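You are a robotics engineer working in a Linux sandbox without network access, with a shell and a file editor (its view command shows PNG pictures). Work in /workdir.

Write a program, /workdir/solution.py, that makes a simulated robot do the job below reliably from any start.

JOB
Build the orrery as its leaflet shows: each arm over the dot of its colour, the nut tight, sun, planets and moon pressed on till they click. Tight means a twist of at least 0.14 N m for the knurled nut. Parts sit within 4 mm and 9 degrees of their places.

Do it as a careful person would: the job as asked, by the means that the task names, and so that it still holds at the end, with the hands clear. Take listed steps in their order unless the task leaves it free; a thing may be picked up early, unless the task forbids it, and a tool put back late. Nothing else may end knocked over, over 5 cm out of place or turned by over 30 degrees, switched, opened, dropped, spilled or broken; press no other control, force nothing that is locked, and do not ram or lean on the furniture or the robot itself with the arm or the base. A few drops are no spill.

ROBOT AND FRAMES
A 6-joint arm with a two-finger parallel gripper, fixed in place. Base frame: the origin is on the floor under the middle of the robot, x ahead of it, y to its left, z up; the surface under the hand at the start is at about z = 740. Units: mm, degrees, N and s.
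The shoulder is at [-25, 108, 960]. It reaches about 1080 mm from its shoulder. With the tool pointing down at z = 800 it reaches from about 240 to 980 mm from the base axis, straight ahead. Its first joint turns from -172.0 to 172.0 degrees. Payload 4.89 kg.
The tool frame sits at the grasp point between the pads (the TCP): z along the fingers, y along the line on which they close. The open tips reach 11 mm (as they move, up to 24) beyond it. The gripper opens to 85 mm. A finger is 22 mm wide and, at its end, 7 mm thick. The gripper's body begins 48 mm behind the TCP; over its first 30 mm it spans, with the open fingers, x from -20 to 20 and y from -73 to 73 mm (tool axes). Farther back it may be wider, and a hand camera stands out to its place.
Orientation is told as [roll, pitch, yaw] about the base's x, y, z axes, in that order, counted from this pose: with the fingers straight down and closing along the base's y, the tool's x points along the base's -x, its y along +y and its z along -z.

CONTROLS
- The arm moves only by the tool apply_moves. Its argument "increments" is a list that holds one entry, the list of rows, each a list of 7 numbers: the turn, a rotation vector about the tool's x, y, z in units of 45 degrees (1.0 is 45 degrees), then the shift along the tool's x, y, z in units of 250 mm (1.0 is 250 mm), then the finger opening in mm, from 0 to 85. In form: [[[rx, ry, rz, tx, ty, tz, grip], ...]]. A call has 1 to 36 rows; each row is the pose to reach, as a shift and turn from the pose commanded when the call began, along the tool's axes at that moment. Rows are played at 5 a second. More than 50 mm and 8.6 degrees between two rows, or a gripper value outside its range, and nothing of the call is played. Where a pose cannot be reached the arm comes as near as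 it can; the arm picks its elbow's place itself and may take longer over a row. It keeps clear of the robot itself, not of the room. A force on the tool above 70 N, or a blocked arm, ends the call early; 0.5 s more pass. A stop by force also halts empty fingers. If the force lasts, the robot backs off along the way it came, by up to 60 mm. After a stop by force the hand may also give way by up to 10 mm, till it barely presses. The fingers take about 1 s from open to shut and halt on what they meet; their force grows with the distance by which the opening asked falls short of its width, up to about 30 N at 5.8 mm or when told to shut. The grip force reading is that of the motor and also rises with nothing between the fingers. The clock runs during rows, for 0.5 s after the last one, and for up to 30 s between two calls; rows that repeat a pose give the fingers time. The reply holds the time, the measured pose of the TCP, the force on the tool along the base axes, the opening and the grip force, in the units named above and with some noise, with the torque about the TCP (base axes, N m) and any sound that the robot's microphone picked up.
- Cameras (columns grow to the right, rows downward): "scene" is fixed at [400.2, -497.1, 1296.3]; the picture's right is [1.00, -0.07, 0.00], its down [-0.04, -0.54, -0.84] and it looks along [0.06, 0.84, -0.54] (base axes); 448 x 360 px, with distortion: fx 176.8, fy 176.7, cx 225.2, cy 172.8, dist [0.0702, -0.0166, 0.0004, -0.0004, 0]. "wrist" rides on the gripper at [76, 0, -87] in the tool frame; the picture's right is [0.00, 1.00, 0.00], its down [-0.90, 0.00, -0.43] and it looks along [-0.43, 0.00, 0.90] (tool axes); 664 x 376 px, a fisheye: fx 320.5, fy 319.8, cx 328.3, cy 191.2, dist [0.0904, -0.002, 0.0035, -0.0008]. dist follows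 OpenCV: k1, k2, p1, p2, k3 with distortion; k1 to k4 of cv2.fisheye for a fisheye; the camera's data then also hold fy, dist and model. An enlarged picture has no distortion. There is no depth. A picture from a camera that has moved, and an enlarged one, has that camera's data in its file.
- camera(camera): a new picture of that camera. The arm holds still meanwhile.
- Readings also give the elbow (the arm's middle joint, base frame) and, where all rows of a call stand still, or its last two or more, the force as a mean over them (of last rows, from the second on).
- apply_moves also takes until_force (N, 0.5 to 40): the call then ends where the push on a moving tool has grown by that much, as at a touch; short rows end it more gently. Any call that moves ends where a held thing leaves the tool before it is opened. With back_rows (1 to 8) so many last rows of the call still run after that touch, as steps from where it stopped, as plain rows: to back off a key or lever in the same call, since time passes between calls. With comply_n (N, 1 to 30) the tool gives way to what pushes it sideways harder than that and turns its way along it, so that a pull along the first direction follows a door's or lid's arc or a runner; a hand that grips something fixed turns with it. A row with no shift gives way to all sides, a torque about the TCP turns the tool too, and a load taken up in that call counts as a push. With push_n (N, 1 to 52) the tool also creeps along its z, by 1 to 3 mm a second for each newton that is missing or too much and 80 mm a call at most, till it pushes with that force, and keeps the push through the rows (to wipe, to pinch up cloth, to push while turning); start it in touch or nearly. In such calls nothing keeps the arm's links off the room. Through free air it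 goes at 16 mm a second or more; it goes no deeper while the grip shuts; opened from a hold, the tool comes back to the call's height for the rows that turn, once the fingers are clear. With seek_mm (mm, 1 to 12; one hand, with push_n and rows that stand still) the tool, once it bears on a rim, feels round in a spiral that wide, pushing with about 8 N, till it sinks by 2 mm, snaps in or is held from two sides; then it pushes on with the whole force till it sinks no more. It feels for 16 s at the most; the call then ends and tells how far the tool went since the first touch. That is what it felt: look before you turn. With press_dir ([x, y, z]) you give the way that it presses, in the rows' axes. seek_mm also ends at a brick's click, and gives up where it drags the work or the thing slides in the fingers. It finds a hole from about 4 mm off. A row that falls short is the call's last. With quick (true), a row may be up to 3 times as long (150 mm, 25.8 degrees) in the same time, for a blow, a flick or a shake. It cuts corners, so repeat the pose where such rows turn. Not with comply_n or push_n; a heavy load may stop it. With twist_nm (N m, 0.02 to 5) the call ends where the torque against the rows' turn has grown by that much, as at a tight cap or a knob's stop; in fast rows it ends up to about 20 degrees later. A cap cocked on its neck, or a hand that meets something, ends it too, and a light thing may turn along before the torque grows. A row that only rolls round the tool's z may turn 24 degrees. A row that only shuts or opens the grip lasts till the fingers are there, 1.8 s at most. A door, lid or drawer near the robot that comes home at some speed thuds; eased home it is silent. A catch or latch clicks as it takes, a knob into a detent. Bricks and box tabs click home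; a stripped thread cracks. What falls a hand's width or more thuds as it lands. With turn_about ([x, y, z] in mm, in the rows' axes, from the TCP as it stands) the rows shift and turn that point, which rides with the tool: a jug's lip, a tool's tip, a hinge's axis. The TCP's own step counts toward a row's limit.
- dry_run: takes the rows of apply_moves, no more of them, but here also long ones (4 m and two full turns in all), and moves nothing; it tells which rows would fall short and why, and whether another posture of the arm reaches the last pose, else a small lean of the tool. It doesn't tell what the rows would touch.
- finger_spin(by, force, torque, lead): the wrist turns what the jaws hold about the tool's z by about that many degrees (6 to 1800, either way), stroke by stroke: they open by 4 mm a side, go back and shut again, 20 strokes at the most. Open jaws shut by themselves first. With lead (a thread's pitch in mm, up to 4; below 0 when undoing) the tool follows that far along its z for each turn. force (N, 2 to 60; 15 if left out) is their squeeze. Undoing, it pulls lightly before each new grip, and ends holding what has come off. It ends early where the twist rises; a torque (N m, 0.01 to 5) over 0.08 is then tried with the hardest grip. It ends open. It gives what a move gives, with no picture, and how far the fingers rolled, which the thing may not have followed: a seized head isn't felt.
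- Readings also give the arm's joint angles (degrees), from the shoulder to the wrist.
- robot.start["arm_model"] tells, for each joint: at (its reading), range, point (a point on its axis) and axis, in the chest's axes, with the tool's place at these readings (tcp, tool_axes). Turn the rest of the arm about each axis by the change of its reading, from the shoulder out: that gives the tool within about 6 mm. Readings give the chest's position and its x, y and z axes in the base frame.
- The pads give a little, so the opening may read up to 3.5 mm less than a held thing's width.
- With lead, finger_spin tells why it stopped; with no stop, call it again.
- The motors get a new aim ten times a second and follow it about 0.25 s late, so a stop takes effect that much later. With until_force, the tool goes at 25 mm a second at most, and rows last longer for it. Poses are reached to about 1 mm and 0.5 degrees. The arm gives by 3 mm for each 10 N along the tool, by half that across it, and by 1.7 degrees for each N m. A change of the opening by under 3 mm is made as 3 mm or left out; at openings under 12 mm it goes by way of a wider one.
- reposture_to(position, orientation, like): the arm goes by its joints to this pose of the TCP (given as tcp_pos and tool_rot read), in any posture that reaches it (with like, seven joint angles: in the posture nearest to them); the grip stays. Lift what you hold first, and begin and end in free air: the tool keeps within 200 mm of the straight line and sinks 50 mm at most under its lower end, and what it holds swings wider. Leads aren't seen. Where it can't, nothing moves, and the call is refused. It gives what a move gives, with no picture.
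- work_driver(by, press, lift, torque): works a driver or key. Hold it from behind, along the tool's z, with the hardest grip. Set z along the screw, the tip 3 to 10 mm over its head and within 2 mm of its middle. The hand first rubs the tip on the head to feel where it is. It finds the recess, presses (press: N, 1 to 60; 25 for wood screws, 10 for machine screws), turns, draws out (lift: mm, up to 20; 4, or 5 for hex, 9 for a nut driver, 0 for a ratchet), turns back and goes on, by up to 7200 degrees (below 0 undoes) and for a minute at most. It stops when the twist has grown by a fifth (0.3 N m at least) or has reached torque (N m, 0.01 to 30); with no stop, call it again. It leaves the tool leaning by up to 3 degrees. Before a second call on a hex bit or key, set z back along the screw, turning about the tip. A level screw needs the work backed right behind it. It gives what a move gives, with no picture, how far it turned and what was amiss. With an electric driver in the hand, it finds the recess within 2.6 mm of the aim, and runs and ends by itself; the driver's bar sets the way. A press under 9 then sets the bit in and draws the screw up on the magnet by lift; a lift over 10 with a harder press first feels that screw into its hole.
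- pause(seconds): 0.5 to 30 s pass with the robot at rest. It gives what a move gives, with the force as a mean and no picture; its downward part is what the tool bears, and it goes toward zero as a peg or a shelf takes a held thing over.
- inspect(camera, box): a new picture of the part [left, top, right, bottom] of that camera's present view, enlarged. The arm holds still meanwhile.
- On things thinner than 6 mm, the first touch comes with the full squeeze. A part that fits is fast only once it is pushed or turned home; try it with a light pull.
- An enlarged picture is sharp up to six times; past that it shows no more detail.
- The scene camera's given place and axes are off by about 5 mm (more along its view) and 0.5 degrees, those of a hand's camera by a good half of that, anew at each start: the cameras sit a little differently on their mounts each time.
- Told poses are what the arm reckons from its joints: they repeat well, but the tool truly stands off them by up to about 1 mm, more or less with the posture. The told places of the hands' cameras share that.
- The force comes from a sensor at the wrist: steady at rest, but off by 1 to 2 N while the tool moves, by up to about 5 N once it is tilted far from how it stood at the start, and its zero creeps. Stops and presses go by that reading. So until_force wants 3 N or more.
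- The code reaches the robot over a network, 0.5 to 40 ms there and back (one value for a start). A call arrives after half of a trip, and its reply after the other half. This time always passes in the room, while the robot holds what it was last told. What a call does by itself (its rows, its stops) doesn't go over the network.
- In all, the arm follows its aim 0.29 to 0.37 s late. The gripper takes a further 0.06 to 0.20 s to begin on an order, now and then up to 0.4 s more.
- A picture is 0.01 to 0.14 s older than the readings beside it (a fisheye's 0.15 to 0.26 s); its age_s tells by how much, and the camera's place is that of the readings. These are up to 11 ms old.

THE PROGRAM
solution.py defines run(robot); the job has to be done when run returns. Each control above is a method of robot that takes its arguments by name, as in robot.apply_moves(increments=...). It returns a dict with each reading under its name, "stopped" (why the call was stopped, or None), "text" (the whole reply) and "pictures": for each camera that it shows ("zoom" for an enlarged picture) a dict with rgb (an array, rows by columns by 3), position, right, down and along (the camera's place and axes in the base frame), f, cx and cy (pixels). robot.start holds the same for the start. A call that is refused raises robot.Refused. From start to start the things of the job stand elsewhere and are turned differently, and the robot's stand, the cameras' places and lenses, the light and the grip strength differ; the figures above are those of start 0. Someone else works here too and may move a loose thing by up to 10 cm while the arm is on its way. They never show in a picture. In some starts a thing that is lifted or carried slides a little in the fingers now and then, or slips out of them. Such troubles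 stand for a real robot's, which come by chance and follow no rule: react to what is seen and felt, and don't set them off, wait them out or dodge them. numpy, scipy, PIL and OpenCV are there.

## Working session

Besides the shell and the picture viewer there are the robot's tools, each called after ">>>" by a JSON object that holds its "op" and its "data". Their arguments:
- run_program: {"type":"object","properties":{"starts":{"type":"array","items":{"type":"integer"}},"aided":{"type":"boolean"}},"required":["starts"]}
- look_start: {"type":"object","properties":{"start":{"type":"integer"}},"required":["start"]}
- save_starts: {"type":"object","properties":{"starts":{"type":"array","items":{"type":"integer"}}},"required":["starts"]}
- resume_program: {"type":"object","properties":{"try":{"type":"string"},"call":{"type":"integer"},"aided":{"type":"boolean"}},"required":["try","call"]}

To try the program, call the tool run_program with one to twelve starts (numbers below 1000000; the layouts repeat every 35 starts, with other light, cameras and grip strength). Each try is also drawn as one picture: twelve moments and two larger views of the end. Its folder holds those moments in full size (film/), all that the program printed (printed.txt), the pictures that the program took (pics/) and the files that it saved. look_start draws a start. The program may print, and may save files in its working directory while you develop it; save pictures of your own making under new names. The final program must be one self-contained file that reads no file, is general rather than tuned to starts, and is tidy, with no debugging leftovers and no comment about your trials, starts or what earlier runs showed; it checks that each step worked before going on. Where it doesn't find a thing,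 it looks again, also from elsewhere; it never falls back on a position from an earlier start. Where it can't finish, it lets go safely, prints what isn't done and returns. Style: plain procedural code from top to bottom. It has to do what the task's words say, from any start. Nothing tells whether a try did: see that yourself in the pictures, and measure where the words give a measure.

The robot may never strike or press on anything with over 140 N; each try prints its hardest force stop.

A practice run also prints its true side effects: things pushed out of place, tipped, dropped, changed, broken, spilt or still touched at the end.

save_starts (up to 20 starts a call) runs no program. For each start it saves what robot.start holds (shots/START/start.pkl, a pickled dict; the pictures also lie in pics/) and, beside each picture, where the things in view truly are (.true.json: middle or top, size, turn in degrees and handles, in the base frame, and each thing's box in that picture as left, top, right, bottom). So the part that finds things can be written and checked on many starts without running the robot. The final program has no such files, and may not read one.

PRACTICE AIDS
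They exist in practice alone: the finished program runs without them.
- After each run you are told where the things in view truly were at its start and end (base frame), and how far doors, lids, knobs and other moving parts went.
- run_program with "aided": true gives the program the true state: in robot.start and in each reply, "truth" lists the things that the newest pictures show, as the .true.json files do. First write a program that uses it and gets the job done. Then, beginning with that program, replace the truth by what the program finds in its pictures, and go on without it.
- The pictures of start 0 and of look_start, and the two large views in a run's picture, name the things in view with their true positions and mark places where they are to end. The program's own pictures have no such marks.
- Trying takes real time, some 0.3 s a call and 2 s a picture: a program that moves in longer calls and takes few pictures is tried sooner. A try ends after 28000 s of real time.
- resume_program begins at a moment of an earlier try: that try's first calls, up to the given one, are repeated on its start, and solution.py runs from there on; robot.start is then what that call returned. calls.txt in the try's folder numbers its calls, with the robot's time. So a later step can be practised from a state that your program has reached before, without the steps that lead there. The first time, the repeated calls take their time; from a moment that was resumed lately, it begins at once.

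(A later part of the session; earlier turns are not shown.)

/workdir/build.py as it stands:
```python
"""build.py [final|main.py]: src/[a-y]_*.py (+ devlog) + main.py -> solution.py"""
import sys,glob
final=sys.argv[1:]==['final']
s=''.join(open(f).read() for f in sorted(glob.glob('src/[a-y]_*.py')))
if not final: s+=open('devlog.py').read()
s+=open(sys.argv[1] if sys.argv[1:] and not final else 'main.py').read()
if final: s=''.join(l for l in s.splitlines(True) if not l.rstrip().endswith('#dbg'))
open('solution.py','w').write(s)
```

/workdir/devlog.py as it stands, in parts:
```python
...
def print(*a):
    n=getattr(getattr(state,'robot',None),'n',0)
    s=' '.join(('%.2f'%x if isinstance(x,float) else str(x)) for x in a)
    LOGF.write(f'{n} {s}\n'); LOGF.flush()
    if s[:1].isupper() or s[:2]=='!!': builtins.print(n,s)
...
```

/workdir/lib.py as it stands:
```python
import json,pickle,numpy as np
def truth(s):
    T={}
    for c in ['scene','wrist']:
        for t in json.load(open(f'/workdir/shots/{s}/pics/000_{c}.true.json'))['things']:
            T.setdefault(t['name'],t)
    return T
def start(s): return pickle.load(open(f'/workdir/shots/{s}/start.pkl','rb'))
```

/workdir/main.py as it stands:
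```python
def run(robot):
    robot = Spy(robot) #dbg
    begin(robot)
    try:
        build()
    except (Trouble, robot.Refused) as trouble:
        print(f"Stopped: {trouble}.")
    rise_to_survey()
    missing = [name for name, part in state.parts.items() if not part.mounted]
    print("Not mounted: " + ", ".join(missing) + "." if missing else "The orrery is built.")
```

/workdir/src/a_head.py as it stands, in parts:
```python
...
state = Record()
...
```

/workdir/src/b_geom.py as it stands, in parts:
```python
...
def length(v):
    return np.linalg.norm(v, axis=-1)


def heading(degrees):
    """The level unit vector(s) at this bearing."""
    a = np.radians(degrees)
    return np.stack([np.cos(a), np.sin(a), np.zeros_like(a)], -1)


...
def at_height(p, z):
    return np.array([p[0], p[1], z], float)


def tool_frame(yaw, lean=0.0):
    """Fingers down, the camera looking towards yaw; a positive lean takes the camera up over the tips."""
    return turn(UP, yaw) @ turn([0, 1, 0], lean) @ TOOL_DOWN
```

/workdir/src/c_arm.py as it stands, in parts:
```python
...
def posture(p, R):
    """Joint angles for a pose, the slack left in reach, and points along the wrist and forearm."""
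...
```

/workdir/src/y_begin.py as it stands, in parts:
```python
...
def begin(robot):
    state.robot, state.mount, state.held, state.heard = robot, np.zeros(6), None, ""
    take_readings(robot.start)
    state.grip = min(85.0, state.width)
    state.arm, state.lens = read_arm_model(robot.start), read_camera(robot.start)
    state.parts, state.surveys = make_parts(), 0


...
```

View /workdir/runs/019_start0/film.png

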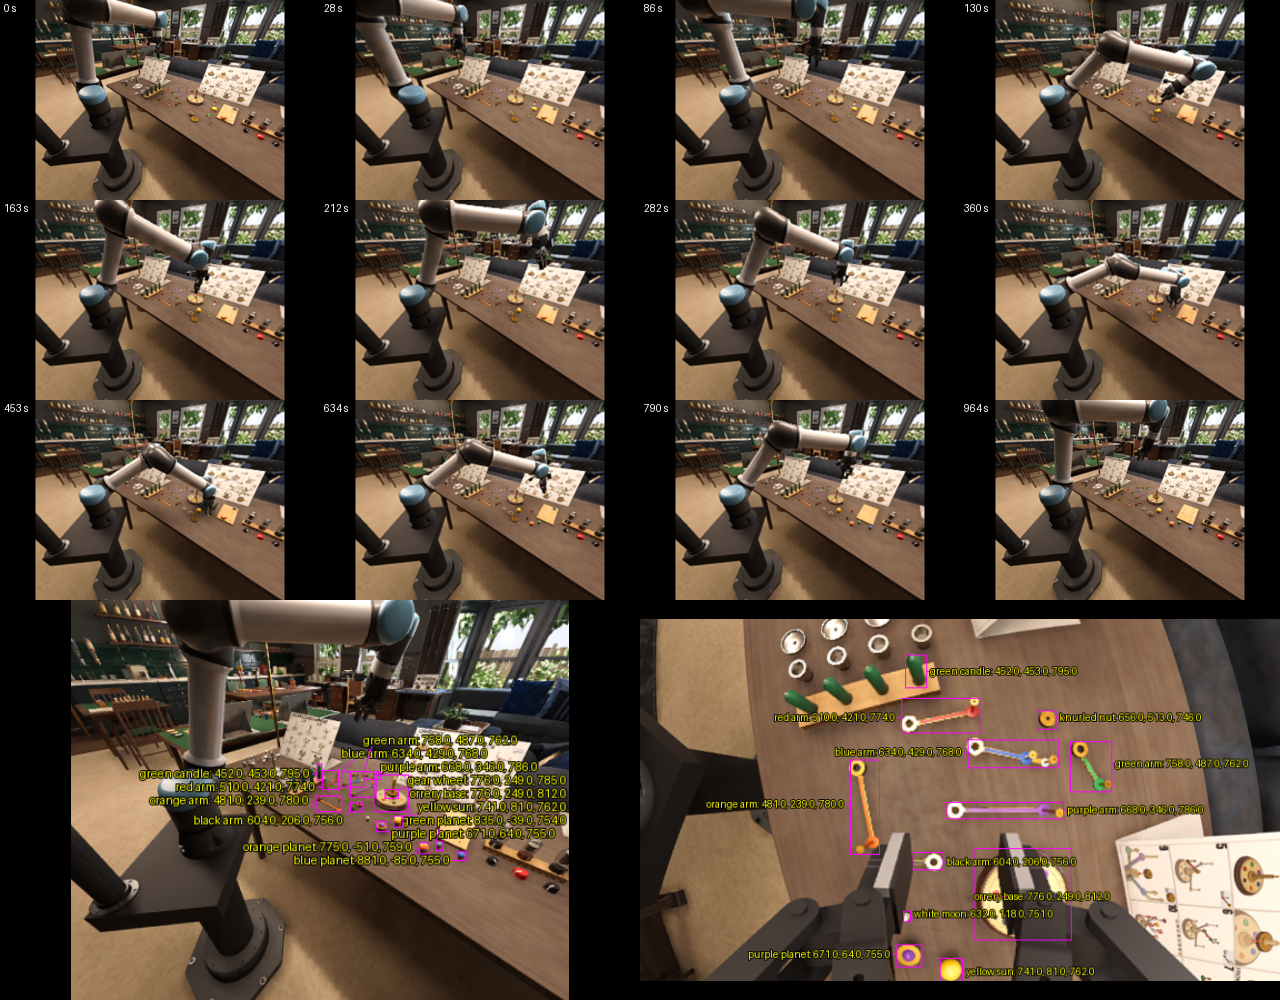

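```bash
cd /workdir && ls -la --time-style=full-iso runs/019_start*/n00[45]*.jpg | awk '{print $7,$9}'; grep -v -E "touch|see held|^44 survey" runs/019_start2/log.txt | cut -c1-150 | awk '$1<110 || $1>440'; grep "dial again" runs/019_start2/log.txt runs/019_start13/log.txt | cut -c1-100
```

```text
23:11:03.382621337 runs/019_start0/n0050_sun.jpg
23:11:15.681579191 runs/019_start0/n0057_held.jpg
23:11:13.523323225 runs/019_start13/n0050_sun.jpg
23:11:27.936088912 runs/019_start13/n0057_held.jpg
23:11:13.921966319 runs/019_start2/n0051_sun.jpg
23:11:22.332534462 runs/019_start2/n0056_purple_planet.jpg
13 calibrate [615.  311.4  14.9] [-1.7  0.9 -1.8  0.1 -0.2  0.4] 0.11
51 see sun 0.89 [691.2 182.4 766.8] 65.25
51 ready? sun lying 69.6 39.5
51 Sun: it is hemmed in, so others go first.
56 see purple planet 0.99 [947.5 185.7 760.3] 0.00
56 ready? purple planet  0.9 1000.0
60 see orange planet 0.48 [759.8 123.9 754.8] 108.45
60 see orange planet 0.25 [692.8  73.4 753.1] 77.43
60 see orange planet not there [755.  123.4 753.5]
68 see orange planet 0.89 [756.2 123.3 765.1] 77.70
68 ready? orange planet lying 16.0 3.8
68 take orange planet cost 3.8 lean 0 41.00 [756.2 123.3 780.8]
72 set down orange planet cost 0.2 [687.   35.4 754.4]
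82 see orange planet 0.95 [687.2  35.4 753.5] 77.09
82 ready? orange planet lying 0.0 1000.0
82 take orange planet cost 0.0 lean 39 41.00 [693.2  40.9 767.2]
86 set down orange planet cost 0.2 [687.   35.4 764.6]
96 see orange planet 0.98 [687.   35.2 764.2] 0.00
96 ready? orange planet  0.1 1000.0
100 see red planet 0.97 [736.5 280.8 747.3] 81.28
100 ready? red planet lying 0.8 1000.0
100 take red planet cost 0.8 lean 36 27.00 [735.5 274.4 767.5]
104 set down red planet cost 0.3 [447.  359.4 757.6]
441 push -0.06 [-0.4 -0.7  6.1]
447 see nut 0.98 [578.  -50.1 739.2] 0.00
447 ready? nut  0.3 1000.0
447 take nut cost 0.3 lean 0 38.00 [578.  -50.1 765.9]
451 mount plan nut 0.33
454 see dial 0.70 [-0.1  0.3  0. ]
458 see dial again 0.61 [ 0.3 -0.   0. ]
460 nut 868.87 [-1.1 -0.7  0.7]
461 spin 868.47 None
463 spin 867.27 None
465 spin 866.97 None
467 spin 867.27 the twist at the wrist rose to the torque asked for
467 Nut: the nut did not come tight on the arms.
471 see nut 0.23 [648.8 277.5 739.9] 0.00
471 see nut 0.17 [661.  324.5 740. ] 0.00
471 see nut not there [615.  311.6 867.3]
481 see nut 0.17 [544.8 260.4 742.1] 0.00
481 see nut not there [526.  298.6 740. ]
487 see nut 0.18 [575.8 297.3 741. ] 0.00
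487 see nut not there [541.  318.6 740. ]
491 see nut not there [578.  -50.4 740. ]
497 see nut not there [443.  450.6 740. ]
528 survey nut None
528 survey black planet [565.   59.6 757.3]
528 survey green planet [517.  455.6 760. ]
528 survey moon [407.  307.6 756.4]
528 survey blue planet [579.  565.6 760.5]
528 survey red planet [445.  357.6 758.2]
528 survey orange planet [685.   35.6 764.5]
528 survey purple planet [949.  185.6 760.9]
528 survey sun [507.   71.6 767.2]
534 see nut not there [136.  531.6 740. ]
537 !! out of reach [106.1, 401.2, 943.1]
537 Nut: the arm was stopped on its way.
542 see nut not there [136.  531.6 740. ]
545 !! out of reach [105.8, 401.2, 943.1]
545 Nut: the arm was stopped on its way.
550 see nut not there [136.  531.6 740. ]
553 !! out of reach [105.5, 401.4, 943.0]
553 Nut: the arm was stopped on its way.
558 see nut not there [136.  531.6 740. ]
561 !! out of reach [104.7, 401.4, 942.8]
561 Nut: the arm was stopped on its way.
562 !! out of reach [104.8, 401.5, 942.8]
562 Not mounted: nut, black planet, green planet, moon, blue planet, red planet, orange planet, purple planet, sun.
runs/019_start2/log.txt:323 see dial again 0.87 [-0.1  0.2 -0. ]
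runs/019_start2/log.txt:341 see dial again 0.92 [0.3 0.1 0. ]
runs/019_start2/log.txt:360 see dial again 0.83 [ 0.2 -0.5 -0. ]
runs/019_start2/log.txt:379 see dial again 0.87 [-0.1  0.2  0. ]
runs/019_start2/log.txt:398 see dial again 0.88 [0.2 0.1 0.1]
runs/019_start2/log.txt:418 see dial again 0.85 [-0.4 -0.4 -0. ]
runs/019_start2/log.txt:437 see dial again 0.78 [0.3 0.1 0. ]
runs/019_start2/log.txt:458 see dial again 0.61 [ 0.3 -0.   0. ]
runs/019_start13/log.txt:298 see dial again 0.85 [-0.   0.1  0. ]
runs/019_start13/log.txt:316 see dial again 0.88 [0.3 0.4 0. ]
runs/019_start13/log.txt:336 see dial again 0.78 [ 0.5 -0.  -0.1]
runs/019_start13/log.txt:358 see dial again 0.80 [0.4 0.2 0. ]
runs/019_start13/log.txt:377 see dial again 0.75 [ 0.  -0.1  0. ]
runs/019_start13/log.txt:397 see dial again 0.81 [ 0.1 -0.2 -0.1]
runs/019_start13/log.txt:416 see dial again 0.80 [0.1 0.9 0. ]
runs/019_start13/log.txt:436 see dial again 0.60 [-0.1  0.1 -0. ]
```

```bash
cd /workdir && grep -v -E "touch|^44 survey" runs/019_start13/log.txt | cut -c1-150 | awk '($1>60 && $1<205) || ($1>440 && $1<625) || $1>848' | grep -v "set down"
```

```text
64 see sun 1.00 [566.5 145.4 766.6] 0.00
64 ready? sun  0.0 1000.0
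68 see purple planet 0.80 [757.8 110.2 759. ] 73.23
68 ready? purple planet lying 17.7 11.2
68 Purple planet: it is hemmed in, so others go first.
72 see orange planet 0.86 [978.5  66.4 753.8] 77.34
72 ready? orange planet lying 1000.0 18.6
72 Orange planet: it is hemmed in, so others go first.
76 see red planet 0.66 [1084.5   96.9  747.5] 83.35
76 ready? red planet lying 1000.0 1000.0
76 Red planet: it is hemmed in, so others go first.
81 see blue planet 0.82 [785.6 400.6 749.3] 76.15
81 ready? blue planet lying 0.0 1000.0
81 take blue planet cost 0.0 lean 38 32.00 [778.3 400.1 767.2]
88 see held 1.00 [ 0.7 -0.   1.6] [ 0.5  0.5 -0.8]
95 see blue planet 0.99 [674.8 481.4 759.5] 0.00
95 ready? blue planet  0.2 1000.0
99 see moon 0.93 [850.8 234.7 745.7] 87.90
99 ready? moon lying 2.4 1000.0
99 take moon cost 2.4 lean 50 23.00 [842.9 242.8 765.5]
101 !! stopped in row 12: the arm was blocked (forearm on something outside); the commanded pose is now the measured one [843.1, 236.9, 834.4] 22.80
101 Moon: the hand met something on its way down.
105 see green planet 0.74 [805.5  24.7 748.9] 74.83
105 ready? green planet lying 26.1 20.0
105 Green planet: it is hemmed in, so others go first.
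109 see black planet 0.82 [879.2 378.3 745.6] 85.01
109 ready? black planet lying 0.9 1000.0
109 take black planet cost 0.9 lean 47 25.00 [877.8 368.1 766. ]
116 see held 0.98 [0.8 0.6 1.3] [-0.1 -0.1  0.2]
123 see black planet 0.85 [732.7 506.8 755.6] 0.00
123 ready? black planet  0.2 1000.0
127 see purple planet 0.79 [757.4 109.9 758.8] 75.88
127 ready? purple planet lying 17.8 11.2
127 take purple planet cost 11.2 lean 0 51.00 [757.5 115.9 773.4]
130 width 32.50
131 Purple planet: the fingers did not close on the purple planet.
135 see purple planet 0.50 [759.2 106.8 753. ] 75.49
135 see purple planet not there [757.4 109.9 758.8]
143 see purple planet 0.80 [758.9 109.5 758.3] 75.87
143 ready? purple planet lying 18.2 17.1
143 take purple planet cost 18.2 lean 31 51.00 [754.9 103.1 770.9]
145 Purple planet: the hand met something on its way down.
149 see purple planet 0.74 [758.8 109.6 758.9] 75.98
149 ready? purple planet lying 22.9 13.3
149 take purple planet cost 13.3 lean 45 46.00 [759.1 119.9 769.3]
152 width 32.00
153 Purple planet: the fingers did not close on the purple planet.
157 see orange planet 0.69 [978.5  65.8 752.6] 76.54
157 ready? orange planet lying 1000.0 19.1
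157 take orange planet cost 19.1 lean 45 41.00 [975.2  74.2 765.8]
165 see held 1.00 [ 0.7 -0.1 -0.2] [-0.  -0.2  0. ]
172 see orange planet 0.97 [744.4  50.  753. ] 76.65
172 ready? orange planet lying 0.0 1000.0
172 take orange planet cost 0.0 lean 39 41.00 [736.7  49.9 766.9]
179 see held 1.00 [ 1.7 -0.1  1.6] [ 0.3  0.3 -0.6]
186 see orange planet 0.89 [744.8  49.9 764.1] 0.00
186 ready? orange planet  0.1 1000.0
190 see red planet 0.77 [1084.6   96.7  747.1] 83.35
190 ready? red planet lying 1000.0 1000.0
190 Red planet: there is no way to take the red planet for mounting.
195 see red planet 0.89 [1084.3   96.7  747.4] 84.04
195 ready? red planet lying 1000.0 1000.0
195 Red planet: there is no way to take the red planet for mounting.
199 see red planet 0.95 [1084.3   96.6  747.4] 83.38
199 ready? red planet lying 1000.0 1000.0
199 Red planet: there is no way to take the red planet for mounting.
203 see moon 0.86 [851.  234.8 745.1] 88.20
203 ready? moon lying 7.8 0.2
203 take moon cost 0.2 lean 0 23.00 [851.  234.8 765.8]
441 spin 865.04 None
443 spin 863.04 the twist at the wrist rose to the torque asked for
447 see black planet 0.96 [732.6 507.3 755.5] 0.00
447 ready? black planet  0.2 1000.0
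447 take black planet cost 0.2 lean 0 25.00 [732.6 507.3 774.4]
451 mount plan black planet 0.24
455 see pin 0.98 [-3.8  1.7 -0.1]
457 see held 0.92 [-0.   0.1  0.7] [-0.4 -0.4 -0. ]
459 on pin [  0.2  -0.4 -10.4] [-0.  -0.3 -0.2] 
460 rocked [  0.4  -0.4 -11.5] [ 0.  -0.7  5.9] 
466 heard snap
466 press 14 [ 0.7 -1.1 -0.1] [-1.1 -1.4 11.8] snap 0.32 0.00
471 see green planet 0.96 [696.9  86.9 758.1] 0.00
471 ready? green planet  0.2 1000.0
471 take green planet cost 0.2 lean 0 31.00 [696.9  86.9 774.4]
475 mount plan green planet 0.23
479 see pin 0.98 [ 0.7  0.6 -0.6]
481 see held 0.98 [-1.2 -0.5  1.2] [-1.1  0.5  0. ]
483 on pin [ -0.3   0.4 -10.8] [ 0.  -0.2 -1. ] 
484 rocked [ -0.3   0.9 -12.1] [-1.8  2.2  4.9] 
490 heard snap
490 press 14 [-0.1  1.6 -0.4] [-1.7  2.  11.3] snap 0.32 0.00
495 see moon 0.93 [708.8   2.8 755.1] 0.00
495 ready? moon  0.7 1000.0
495 take moon cost 0.7 lean 0 23.00 [708.8   2.8 774.8]
499 mount plan moon 0.72
504 see pin 0.98 [ 0.1  0.9 -1.1]
506 see held 0.88 [0.8 0.3 0. ] [ 1.  -0.6  0. ]
508 on pin [  0.2   0.5 -10.5] [ 0.8  0.1 -0.5] 
509 heard snap
509 rocked [  1.3   0.4 -14.1] [6.4 2.  6.7] snap
515 see blue planet 1.00 [674.9 481.3 759.6] 0.00
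515 ready? blue planet  0.2 1000.0
515 take blue planet cost 0.2 lean 0 32.00 [674.9 481.3 775.9]
519 mount plan blue planet 0.24
523 see pin 0.99 [-3.1 -0.2 -3. ]
526 see held 1.00 [-1.1 -0.7  1.3] [-0.1  0.2  0. ]
528 on pin [ 1.3 -0.  -4.6] [1.9 0.3 1.5] 
529 rocked [  1.5   0.3 -10.2] [2.6 0.1 6.5] 
535 press 14 [ 0.8  0.6 -0.9] [0.3 0.3 9.9]  0.30 0.00
536 heard snap
536 press 20 [ 1.9  0.6 -2.2] [ 1.6  0.5 17.5] snap 0.71 0.00
542 see red planet 0.79 [1084.8   96.5  747.1] 80.20
542 ready? red planet lying 1000.0 1000.0
542 Red planet: there is no way to take the red planet for mounting.
548 see red planet 0.81 [1084.1   96.9  747.7] 83.22
548 ready? red planet lying 1000.0 1000.0
548 Red planet: there is no way to take the red planet for mounting.
552 see red planet 0.79 [1084.3   96.7  747.5] 83.15
552 ready? red planet lying 1000.0 1000.0
552 Red planet: there is no way to take the red planet for mounting.
556 see red planet 0.97 [1083.8   96.5  747.6] 82.91
556 ready? red planet lying 1000.0 1000.0
556 Red planet: there is no way to take the red planet for mounting.
560 see red planet 0.95 [1084.1   96.6  747.5] 83.11
560 ready? red planet lying 1000.0 1000.0
560 Red planet: there is no way to take the red planet for mounting.
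564 see orange planet 0.99 [744.7  50.1 764.2] 0.00
564 ready? orange planet  0.1 1000.0
564 take orange planet cost 0.1 lean 0 41.00 [744.7  50.1 779.9]
568 mount plan orange planet 0.07
572 see pin 0.97 [ 1.  -0.1 -2.6]
575 see held 1.00 [ 0.3 -0.3  1.8] [0.2 0.2 0. ]
577 on pin [  0.4  -1.  -10. ] [ 0.7 -0.3 -0.1] 
578 rocked [  1.1  -1.7 -12.2] [ 2.2 -3.5  5.3] 
584 heard snap
584 press 14 [ 1.1 -1.  -2.7] [ 0.8 -0.9  9.1] snap 0.30 0.00
589 see purple planet 0.78 [732.8  90.7 749.4] 0.00
589 ready? purple planet  0.1 1000.0
589 take purple planet cost 0.1 lean 0 51.00 [732.8  90.7 764.1]
593 mount plan purple planet 0.07
598 see pin 0.97 [ 0.7  0.1 -0.5]
600 see held 0.75 [-0.5  0.5  1. ] [ 0.2 -1.   0. ]
602 on pin [  0.   -0.4 -11.8] [ 0.1 -0.  -1.1] 
603 rocked [  0.7   0.5 -19.7] [0.1 2.6 6.7] 
604 !! heard thud
609 press 14 [  0.5   2.1 -18.3] [-1.3  1.5  8.8] thud 0.36 0.00
610 press 20 [ -0.3   2.6 -18.9] [-2.   1.5 18.8] thud 0.63 0.00
611 press 26 [ -0.3   3.1 -19.3] [-1.   0.9 24.6] thud 0.63 0.00
612 press 33 [  0.2   5.5 -21. ] [ 0.8  3.3 30.2] thud 1.22 0.00
613 press 41 [  2.2  12.2 -26. ] [ 3.1  7.8 35.7] thud 2.72 0.00
614 press 50 [  7.1  26.4 -41.9] [ 5.9 14.4 37.6] thud 5.37 0.00
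615 Purple planet: the purple planet did not click.
621 see purple planet 0.18 [745.8 412.3 833.1] 97.02
621 see purple planet not there [745.5 401.  882.4]
854 see sun 0.80 [566.9 145.  767.1] 0.00
854 ready? sun  0.0 1000.0
854 take sun cost 0.0 lean 0 47.00 [566.9 145.  782.2]
858 mount plan sun 0.01
862 see pin 0.91 [ 0.5  0.1 -0.6]
864 see held 1.00 [0.3 0.2 1.1] [ 0.1 -0.   0. ]
866 on pin [ 0.5  0.5 -8.7] [-0.2  0.2  0.4] 
867 rocked [ 0.7  0.3 -8.9] [ 0.2 -0.5  4.3] 
873 heard snap
873 press 14 [-0.   0.3 -0.5] [-1.2  0.2 11.8] snap 0.40 0.00
875 Not mounted: red planet, purple planet.
```

```bash
cd /workdir && grep -h -E " nut [0-9]| spin" runs/018_start3/log.txt runs/019_start13/log.txt | cut -c1-60; python - <<'EOF'
from lib import *
import numpy as np
for s in range(35):
    T=truth(s)
    far=[(k[:6],int(np.hypot(*t['centre'][:2]))) for k,t in T.items() if np.hypot(*t['centre'][:2])>985 and any(w in k for w in ('planet','sun','moon','nut','gear',' arm'))]
    p=T.get('purple planet')
    print(s,len(T),'purple',(p['tilt'],p['centre'][2]) if p else None,far)
EOF
cat mm.py; R=runs/019_start; python mm.py 4 0.45 "${R}2/n0471*" "${R}13/n0127*" "${R}13/n0135*" "${R}13/n0149*" "${R}13/n0589*" "${R}13/n0600*" "${R}0/n0087_orange_planet.jpg" "${R}0/n0258*"
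```

```text
438 see nut 0.67 [585.9 512.9 739.7] 0.00
442 mount plan nut 0.78
449 nut 869.62 [-0.1 -0.4 -0.1]
450 spin 866.61 None
452 spin 864.92 None
454 spin 863.52 the twist at the wrist rose to the torque as
269 see nut 0.98 [1054.   102.6  739.5] 0.00
283 see nut 1.00 [770.3 -23.  739.1] 0.00
426 see nut 0.92 [770.1 -22.8 739.5] 0.00
430 mount plan nut 0.34
438 nut 868.44 [-0.9  0.5  1. ]
439 spin 866.64 None
441 spin 865.04 None
443 spin 863.04 the twist at the wrist rose to the torque as
0 16 purple (0, 755.0) [('blue p', 1036)]
1 16 purple (0, 755.0) [('purple', 1051), ('red pl', 1016), ('black ', 999)]
2 14 purple (0, 755.0) []
3 16 purple (0, 755.0) []
4 16 purple (0, 767.0) [('yellow', 1046)]
5 16 purple (0, 755.0) [('orange', 1026)]
6 16 purple (0, 755.0) [('gear w', 1027)]
7 16 purple (0, 755.0) []
8 16 purple (0, 755.0) []
9 16 purple (0, 755.0) []
10 14 purple (0, 755.0) []
11 16 purple (0, 755.0) [('red ar', 1024)]
12 16 purple (0, 767.0) []
13 16 purple (76, 758.0) []
14 16 purple (0, 755.0) []
15 16 purple (0, 755.0) []
16 16 purple (0, 755.0) [('black ', 1014)]
17 16 purple (0, 755.0) [('purple', 1074), ('blue p', 1051), ('black ', 1011)]
18 16 purple (0, 755.0) []
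19 16 purple (0, 755.0) [('orange', 1030), ('yellow', 988)]
20 16 purple (0, 755.0) []
21 16 purple (0, 755.0) []
22 16 purple (0, 755.0) [('purple', 992)]
23 16 purple (0, 755.0) []
24 16 purple (0, 755.0) [('purple', 1005), ('black ', 999), ('knurle', 1055)]
25 16 purple (0, 767.0) [('black ', 1012)]
26 16 purple (0, 767.0) []
27 13 purple (0, 755.0) [('gear w', 998)]
28 16 purple (0, 755.0) [('knurle', 1040)]
29 16 purple (0, 767.0) []
30 13 purple (0, 755.0) [('orange', 985), ('yellow', 1008)]
31 16 purple (0, 755.0) []
32 16 purple (0, 755.0) []
33 16 purple (0, 755.0) []
34 16 purple (0, 755.0) [('knurle', 1056)]
import sys,cv2,numpy as np,glob
fs=sum([sorted(glob.glob(a)) for a in sys.argv[3:]],[]); cols=int(sys.argv[1]); sc=float(sys.argv[2]); T=[]
for f in fs:
    im=cv2.imread(f); cv2.putText(im,f.split('/')[-1][:24],(5,22),0,.7,(0,255,255),2)
    T+=[im[:,i:i+500] for i in range(0,im.shape[1],500)] if f.endswith('jpg') and im.shape[0]==500 else [im]
T=[cv2.resize(t,None,fx=sc,fy=sc,interpolation=cv2.INTER_AREA) for t in T]; h=max(t.shape[0] for t in T); w=max(t.shape[1] for t in T)
T=[cv2.copyMakeBorder(t,0,h-t.shape[0],0,w-t.shape[1],0) for t in T]
while len(T)%cols: T.append(T[0]*0)
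cv2.imwrite('/tmp/m.png',np.vstack([np.hstack(T[i:i+cols]) for i in range(0,len(T),cols)]))
```

```bash
cd /workdir && R=runs/019_start; python mm.py 6 0.6 "${R}2/n0471_nut_not*" "${R}13/n0127*" "${R}13/n0135_purple_planet.jpg" "${R}13/n0149*" "${R}13/n0589*" "${R}13/n0600*" "${R}2/n0457*" "${R}0/n0087_orange_planet_not*" "${R}0/n0258*" "${R}2/n0051*"
```

```text
(no output)
```

View /tmp/m.png

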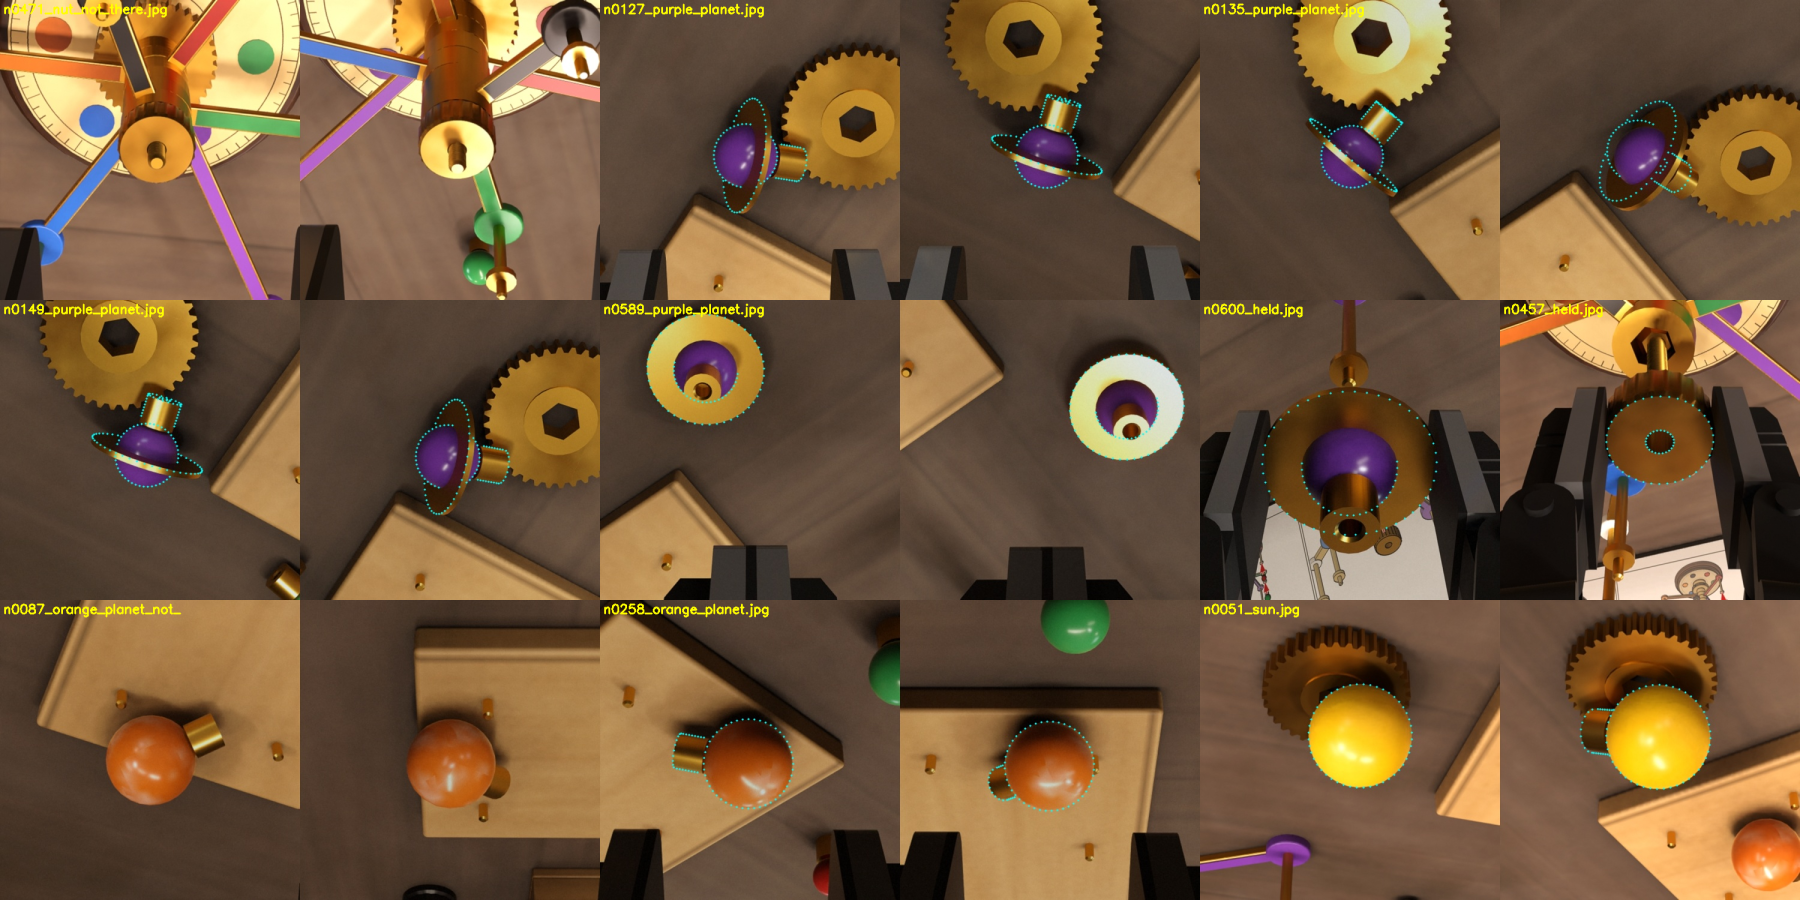

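```bash
cd /workdir && cat > m5.py <<'EOF'


def run(robot):
    begin(robot)
    import builtins
    builtins.print(state.arm.origin, state.arm.upper, state.arm.fore, state.arm.knuckle, state.arm.hand, state.arm.offset, state.arm.inset, state.arm.ranges.tolist())
    def dry(poses):
        p0, R0 = state.aim
        rows = [[*Rotation.from_matrix(R0.T @ R).as_rotvec(degrees=True) / 45, *R0.T @ (p - p0) / 250, 40] for p, R in poses]
        return robot.dry_run(increments=[np.array(rows).tolist()])
    import re
    def first_bad(poses):
        r = dry(poses); t = r['text']
        m = re.search(r'rows? (\d+)', t)
        return t
    R = tool_frame(30, 58)
    poses = [(at_height(heading(30) * r, 762), R) for r in [800, 1000] + list(range(1050, 1100, 3))]
    builtins.print([round(posture(*q).slack) for q in poses], first_bad(poses)[:420])
    for z, dyaw, lean in ((940, 0, 0), (940, 0, 24), (940, 130, 0), (940, -130, 0), (940, 90, 24), (940, -90, 24), (765, 0, 0), (765, 0, 40), (765, 130, 0), (765, -130, -24)):
        R = tool_frame(45 + dyaw, lean)
        poses = [(at_height(heading(45) * 640, 1000), tool_frame(45 + dyaw / 2, lean))] + [(at_height(heading(45) * r, z), R) for r in range(600, 220, -20)]
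        t = first_bad(poses)
        m = re.search(r'[Rr]ows? (\d+)', t)
        k = int(m.group(1)) - 1 if m else -1
        q = posture(*poses[k])
        builtins.print(z, dyaw, lean, 'r', round(length(poses[k][0][:2])), q.joints.round(), length(q.chain[:, :2]).round(), t[:130])
EOF
python build.py m5.py
```

```text
(no output)
```

>>> {"op": "run_program", "data": {"starts": [2]}}

```text
start 2: the program ran to its end; ended at 0 s after 11 calls; force stops 0; side effects: none; picture: runs/020_start2/film.png
truly, at the start (base frame, mm): orrery base middle [615.0, 311.0, 812.0], turned -45.0 degrees; gear wheel middle [684.0, 187.0, 745.0], turned -33.0 degrees; purple arm middle [540.0, 120.0, 786.0], turned -14.0 degrees; orange arm middle [406.0, 564.0, 780.0], turned 28.0 degrees; red arm middle [370.0, 382.0, 774.0], turned 31.0 degrees; blue arm middle [484.0, 413.0, 768.0], turned -43.0 degrees; green arm middle [581.0, 510.0, 762.0], turned -168.0 degrees; black arm middle [444.0, 212.0, 756.0], turned -173.0 degrees; purple planet middle [948.0, 185.0, 755.0], turned -55.0 degrees; orange planet middle [760.0, 120.0, 765.0], turned -127.0 degrees; blue planet middle [677.0, 433.0, 749.0], turned 93.0 degrees; knurled nut middle [578.0, -50.0, 746.0], turned -119.0 degrees; yellow sun middle [688.0, 179.0, 765.0], turned 127.0 degrees; green candle middle [191.0, 474.0, 795.0], turned -45.0 degrees; green candle middle [148.0, 431.0, 795.0], turned -45.0 degrees; green candle middle [233.0, 516.0, 795.0], turned -45.0 degrees
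truly, at the end (base frame, mm): orrery base middle [615.0, 311.0, 812.0], turned -45.0 degrees; gear wheel middle [684.0, 187.0, 745.0], turned -33.0 degrees; purple arm middle [540.0, 120.0, 786.0], turned -14.0 degrees; orange arm middle [406.0, 564.0, 780.0], turned 28.0 degrees; red arm middle [370.0, 382.0, 774.0], turned 31.0 degrees; blue arm middle [484.0, 413.0, 768.0], turned -43.0 degrees; green arm middle [581.0, 510.0, 762.0], turned -168.0 degrees; black arm middle [444.0, 212.0, 756.0], turned -173.0 degrees; purple planet middle [948.0, 185.0, 755.0], turned -55.0 degrees; orange planet middle [760.0, 120.0, 765.0], turned -127.0 degrees; blue planet middle [677.0, 433.0, 749.0], turned 93.0 degrees; knurled nut middle [578.0, -50.0, 746.0], turned -119.0 degrees; yellow sun middle [688.0, 179.0, 765.0], turned 127.0 degrees; green candle middle [191.0, 474.0, 795.0], turned -45.0 degrees; green candle middle [148.0, 431.0, 795.0], turned -45.0 degrees; green candle middle [233.0, 516.0, 795.0], turned -45.0 degrees
[ 60.1   0.1 960. ] 425.05353018950916 392.0145862055546 99.98694066533326 242.0971940391316 133.9840193483956 127.02134934839563 [[-170.0, 170.0], [-95.0, 112.0], [2.0, 164.0], [-66.0, 273.0], [-170.0, 170.0], [-175.0, 175.0]]
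[-74, -276, -326, -329, -332, -335, -338, -341, -344, -347, -350, -353, -356, -359, -362, -365, -368, -371, -374] would fall short: row 1, 2, 3, 4, 5, 6, 7, 8, 9, 10, 11, 12, 13, 14, 15, 16, 17, 18, 19 (row 1: joint 3 at its end (1 is at the shoulder); short by 68.0 mm and 8.0 degrees; no clear posture reaches the last pose from here)
940 0 0 r 240 [ 16. -53. 148.  95.  90. -29.] [240. 161. 109. 282.] every row is in reach
940 0 24 r 240 [ 27. -27. 138.  88.  97. -17.] [338. 253. 230. 139.] every row is in reach
940 130 0 r 240 [  16.  -53.  148.   95.   90. -159.] [240. 161. 109. 282.] every row is in reach
940 -130 0 r 240 [ 16. -53. 148.  95.  90. 101.] [240. 161. 109. 282.] would fall short: row 20 (row 20: the arm would meet the robot's body; short by 9.0 mm and 0.0 degrees; no clear posture reaches t
940 90 24 r 340 [ 46. -19. 139. 120. 114. -89.] [354. 259. 245. 101.] would fall short: row 15, 16, 17, 18, 19, 20 (row 15: the arm would meet the robot's body; short by 8.0 mm and 0.0 degrees; no cle
940 -90 24 r 260 [ -6. -45. 145.  81.  75.  36.] [278. 202. 146. 241.] would fall short: row 19, 20 (row 19: the arm would meet the robot's body; short by 20.0 mm and 0.0 degrees; no clear posture reac
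765 0 0 r 300 [ 23.   2. 162. 164.  90. -22.] [300. 210. 180.  75.] would fall short: row 17, 18, 19, 20 (row 17: the arm would meet the robot's body; short by 14.0 mm and 0.0 degrees; another postu
765 0 40 r 240 [ 30.  13. 144. 118. 100. -12.] [396. 321. 305. 151.] every row is in reach
765 130 0 r 300 [  23.    2.  162.  164.   90. -152.] [300. 210. 180.  75.] would fall short: row 17, 18, 19, 20 (row 17: the arm would meet the robot's body; short by 14.0 mm and 0.0 degrees; no clear post
765 -130 -24 r 240 [ 41.   4. 157. 147. 109. 129.] [313. 222. 204.  84.] every row is in reach
```

```bash
cd /workdir && cat > m5.py <<'EOF'


def run(robot):
    begin(robot)
    import builtins, re
    def dry(poses):
        p0, R0 = state.aim
        rows = [[*Rotation.from_matrix(R0.T @ R).as_rotvec(degrees=True) / 45, *R0.T @ (p - p0) / 250, 40] for p, R in poses]
        return robot.dry_run(increments=[np.array(rows).tolist()])['text']
    o = state.arm.origin
    for pan in (-45, -25, 0, 25, 45, 60, 75, 90):
        out = []
        for z, dyaw, lean in ((940, 0, 0), (940, 90, 10), (940, -90, 10), (940, 135, -24), (800, 0, 0), (800, 90, 24), (800, -90, 24)):
            R = tool_frame(pan + dyaw, lean)
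            poses = [(at_height(o + heading(pan / 2 + 22) * 640, 1000), tool_frame(pan / 2 + 22 + dyaw / 2, lean))] + [(at_height(o + heading(pan) * r, z), R) for r in range(620, 220, -20)]
            t = dry(poses)
            m = re.search(r'[Rr]ows? (\d+)', t)
            k = int(m.group(1)) - 1 if m else -1
            out.append('%d%s' % (length((poses[k][0] - o)[:2]), 'b' if 'body' in t else 'j' if 'joint' in t else '' if not m else '?'))
        builtins.print(pan, out)
    for yaw, lean in ((30, -45), (195, 58)):
        R = tool_frame(yaw, lean)
        poses = [(at_height(o + heading(30) * 700, 900), tool_frame((yaw + 45) / 2, lean / 2))] + [(at_height(o + heading(30) * r, 762), R) for r in [900] + list(range(1035, 1085, 3))]
        builtins.print([round(posture(*q).slack) for q in poses], dry(poses)[:200])
EOF
python build.py m5.py
```

```text
(no output)
```

>>> {"op": "run_program", "data": {"starts": [2]}}

```text
start 2: the program ran to its end; ended at 1 s after 58 calls; force stops 0; side effects: none; picture: runs/021_start2/film.png
truly, at the start (base frame, mm): orrery base middle [615.0, 311.0, 812.0], turned -45.0 degrees; gear wheel middle [684.0, 187.0, 745.0], turned -33.0 degrees; purple arm middle [540.0, 120.0, 786.0], turned -14.0 degrees; orange arm middle [406.0, 564.0, 780.0], turned 28.0 degrees; red arm middle [370.0, 382.0, 774.0], turned 31.0 degrees; blue arm middle [484.0, 413.0, 768.0], turned -43.0 degrees; green arm middle [581.0, 510.0, 762.0], turned -168.0 degrees; black arm middle [444.0, 212.0, 756.0], turned -173.0 degrees; purple planet middle [948.0, 185.0, 755.0], turned -55.0 degrees; orange planet middle [760.0, 120.0, 765.0], turned -127.0 degrees; blue planet middle [677.0, 433.0, 749.0], turned 93.0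 degrees; knurled nut middle [578.0, -50.0, 746.0], turned -119.0 degrees; yellow sun middle [688.0, 179.0, 765.0], turned 127.0 degrees; green candle middle [191.0, 474.0, 795.0], turned -45.0 degrees; green candle middle [148.0, 431.0, 795.0], turned -45.0 degrees; green candle middle [233.0, 516.0, 795.0], turned -45.0 degrees
truly, at the end (base frame, mm): orrery base middle [615.0, 311.0, 812.0], turned -45.0 degrees; gear wheel middle [684.0, 187.0, 745.0], turned -33.0 degrees; purple arm middle [540.0, 120.0, 786.0], turned -14.0 degrees; orange arm middle [406.0, 564.0, 780.0], turned 28.0 degrees; red arm middle [370.0, 382.0, 774.0], turned 31.0 degrees; blue arm middle [484.0, 413.0, 768.0], turned -43.0 degrees; green arm middle [581.0, 510.0, 762.0], turned -168.0 degrees; black arm middle [444.0, 212.0, 756.0], turned -173.0 degrees; purple planet middle [948.0, 185.0, 755.0], turned -55.0 degrees; orange planet middle [760.0, 120.0, 765.0], turned -127.0 degrees; blue planet middle [677.0, 433.0, 749.0], turned 93.0 degrees; knurled nut middle [578.0, -50.0, 746.0], turned -119.0 degrees; yellow sun middle [688.0, 179.0, 765.0], turned 127.0 degrees; green candle middle [191.0, 474.0, 795.0], turned -45.0 degrees; green candle middle [148.0, 431.0, 795.0], turned -45.0 degrees; green candle middle [233.0, 516.0, 795.0], turned -45.0 degrees
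-45 ['240', '240', '240', '240', '260b', '240b', '240']
-25 ['240', '240', '240', '240', '260b', '240b', '240']
0 ['240', '240', '240', '240', '260b', '240b', '240']
25 ['240', '240', '240', '240', '260b', '240b', '240']
45 ['240', '240', '240', '240', '260b', '240b', '240']
60 ['320b', '320b', '240', '620j', '260b', '240b', '240']
75 ['340b', '340b', '340b', '620j', '260b', '240b', '240']
90 ['340b', '340b', '340b', '620j', '260b', '240b', '240']
[301, 165, 29, 26, 23, 20, 17, 14, 11, 8, 5, 2, -1, -4, -7, -10, -13, -16, -19] would fall short: row 14, 15, 16, 17, 18, 19 (row 14: joint 3 at its end (1 is at the shoulder); short by 5.0 mm and 0.0 degrees; no clear posture reaches the last pose from here)
[201, 161, 28, 25, 22, 19, 16, 13, 10, 7, 4, 1, -2, -5, -8, -11, -14, -17, -20] would fall short: row 2, 3, 4, 5, 6, 7, 8, 9, 10, 11, 12, 13, 14, 15, 16, 17, 18, 19 (row 2: joint 6 at its end (1 is at the shoulder); short by 7.0 mm and 9.0 degrees; no clear posture reaches the la
```

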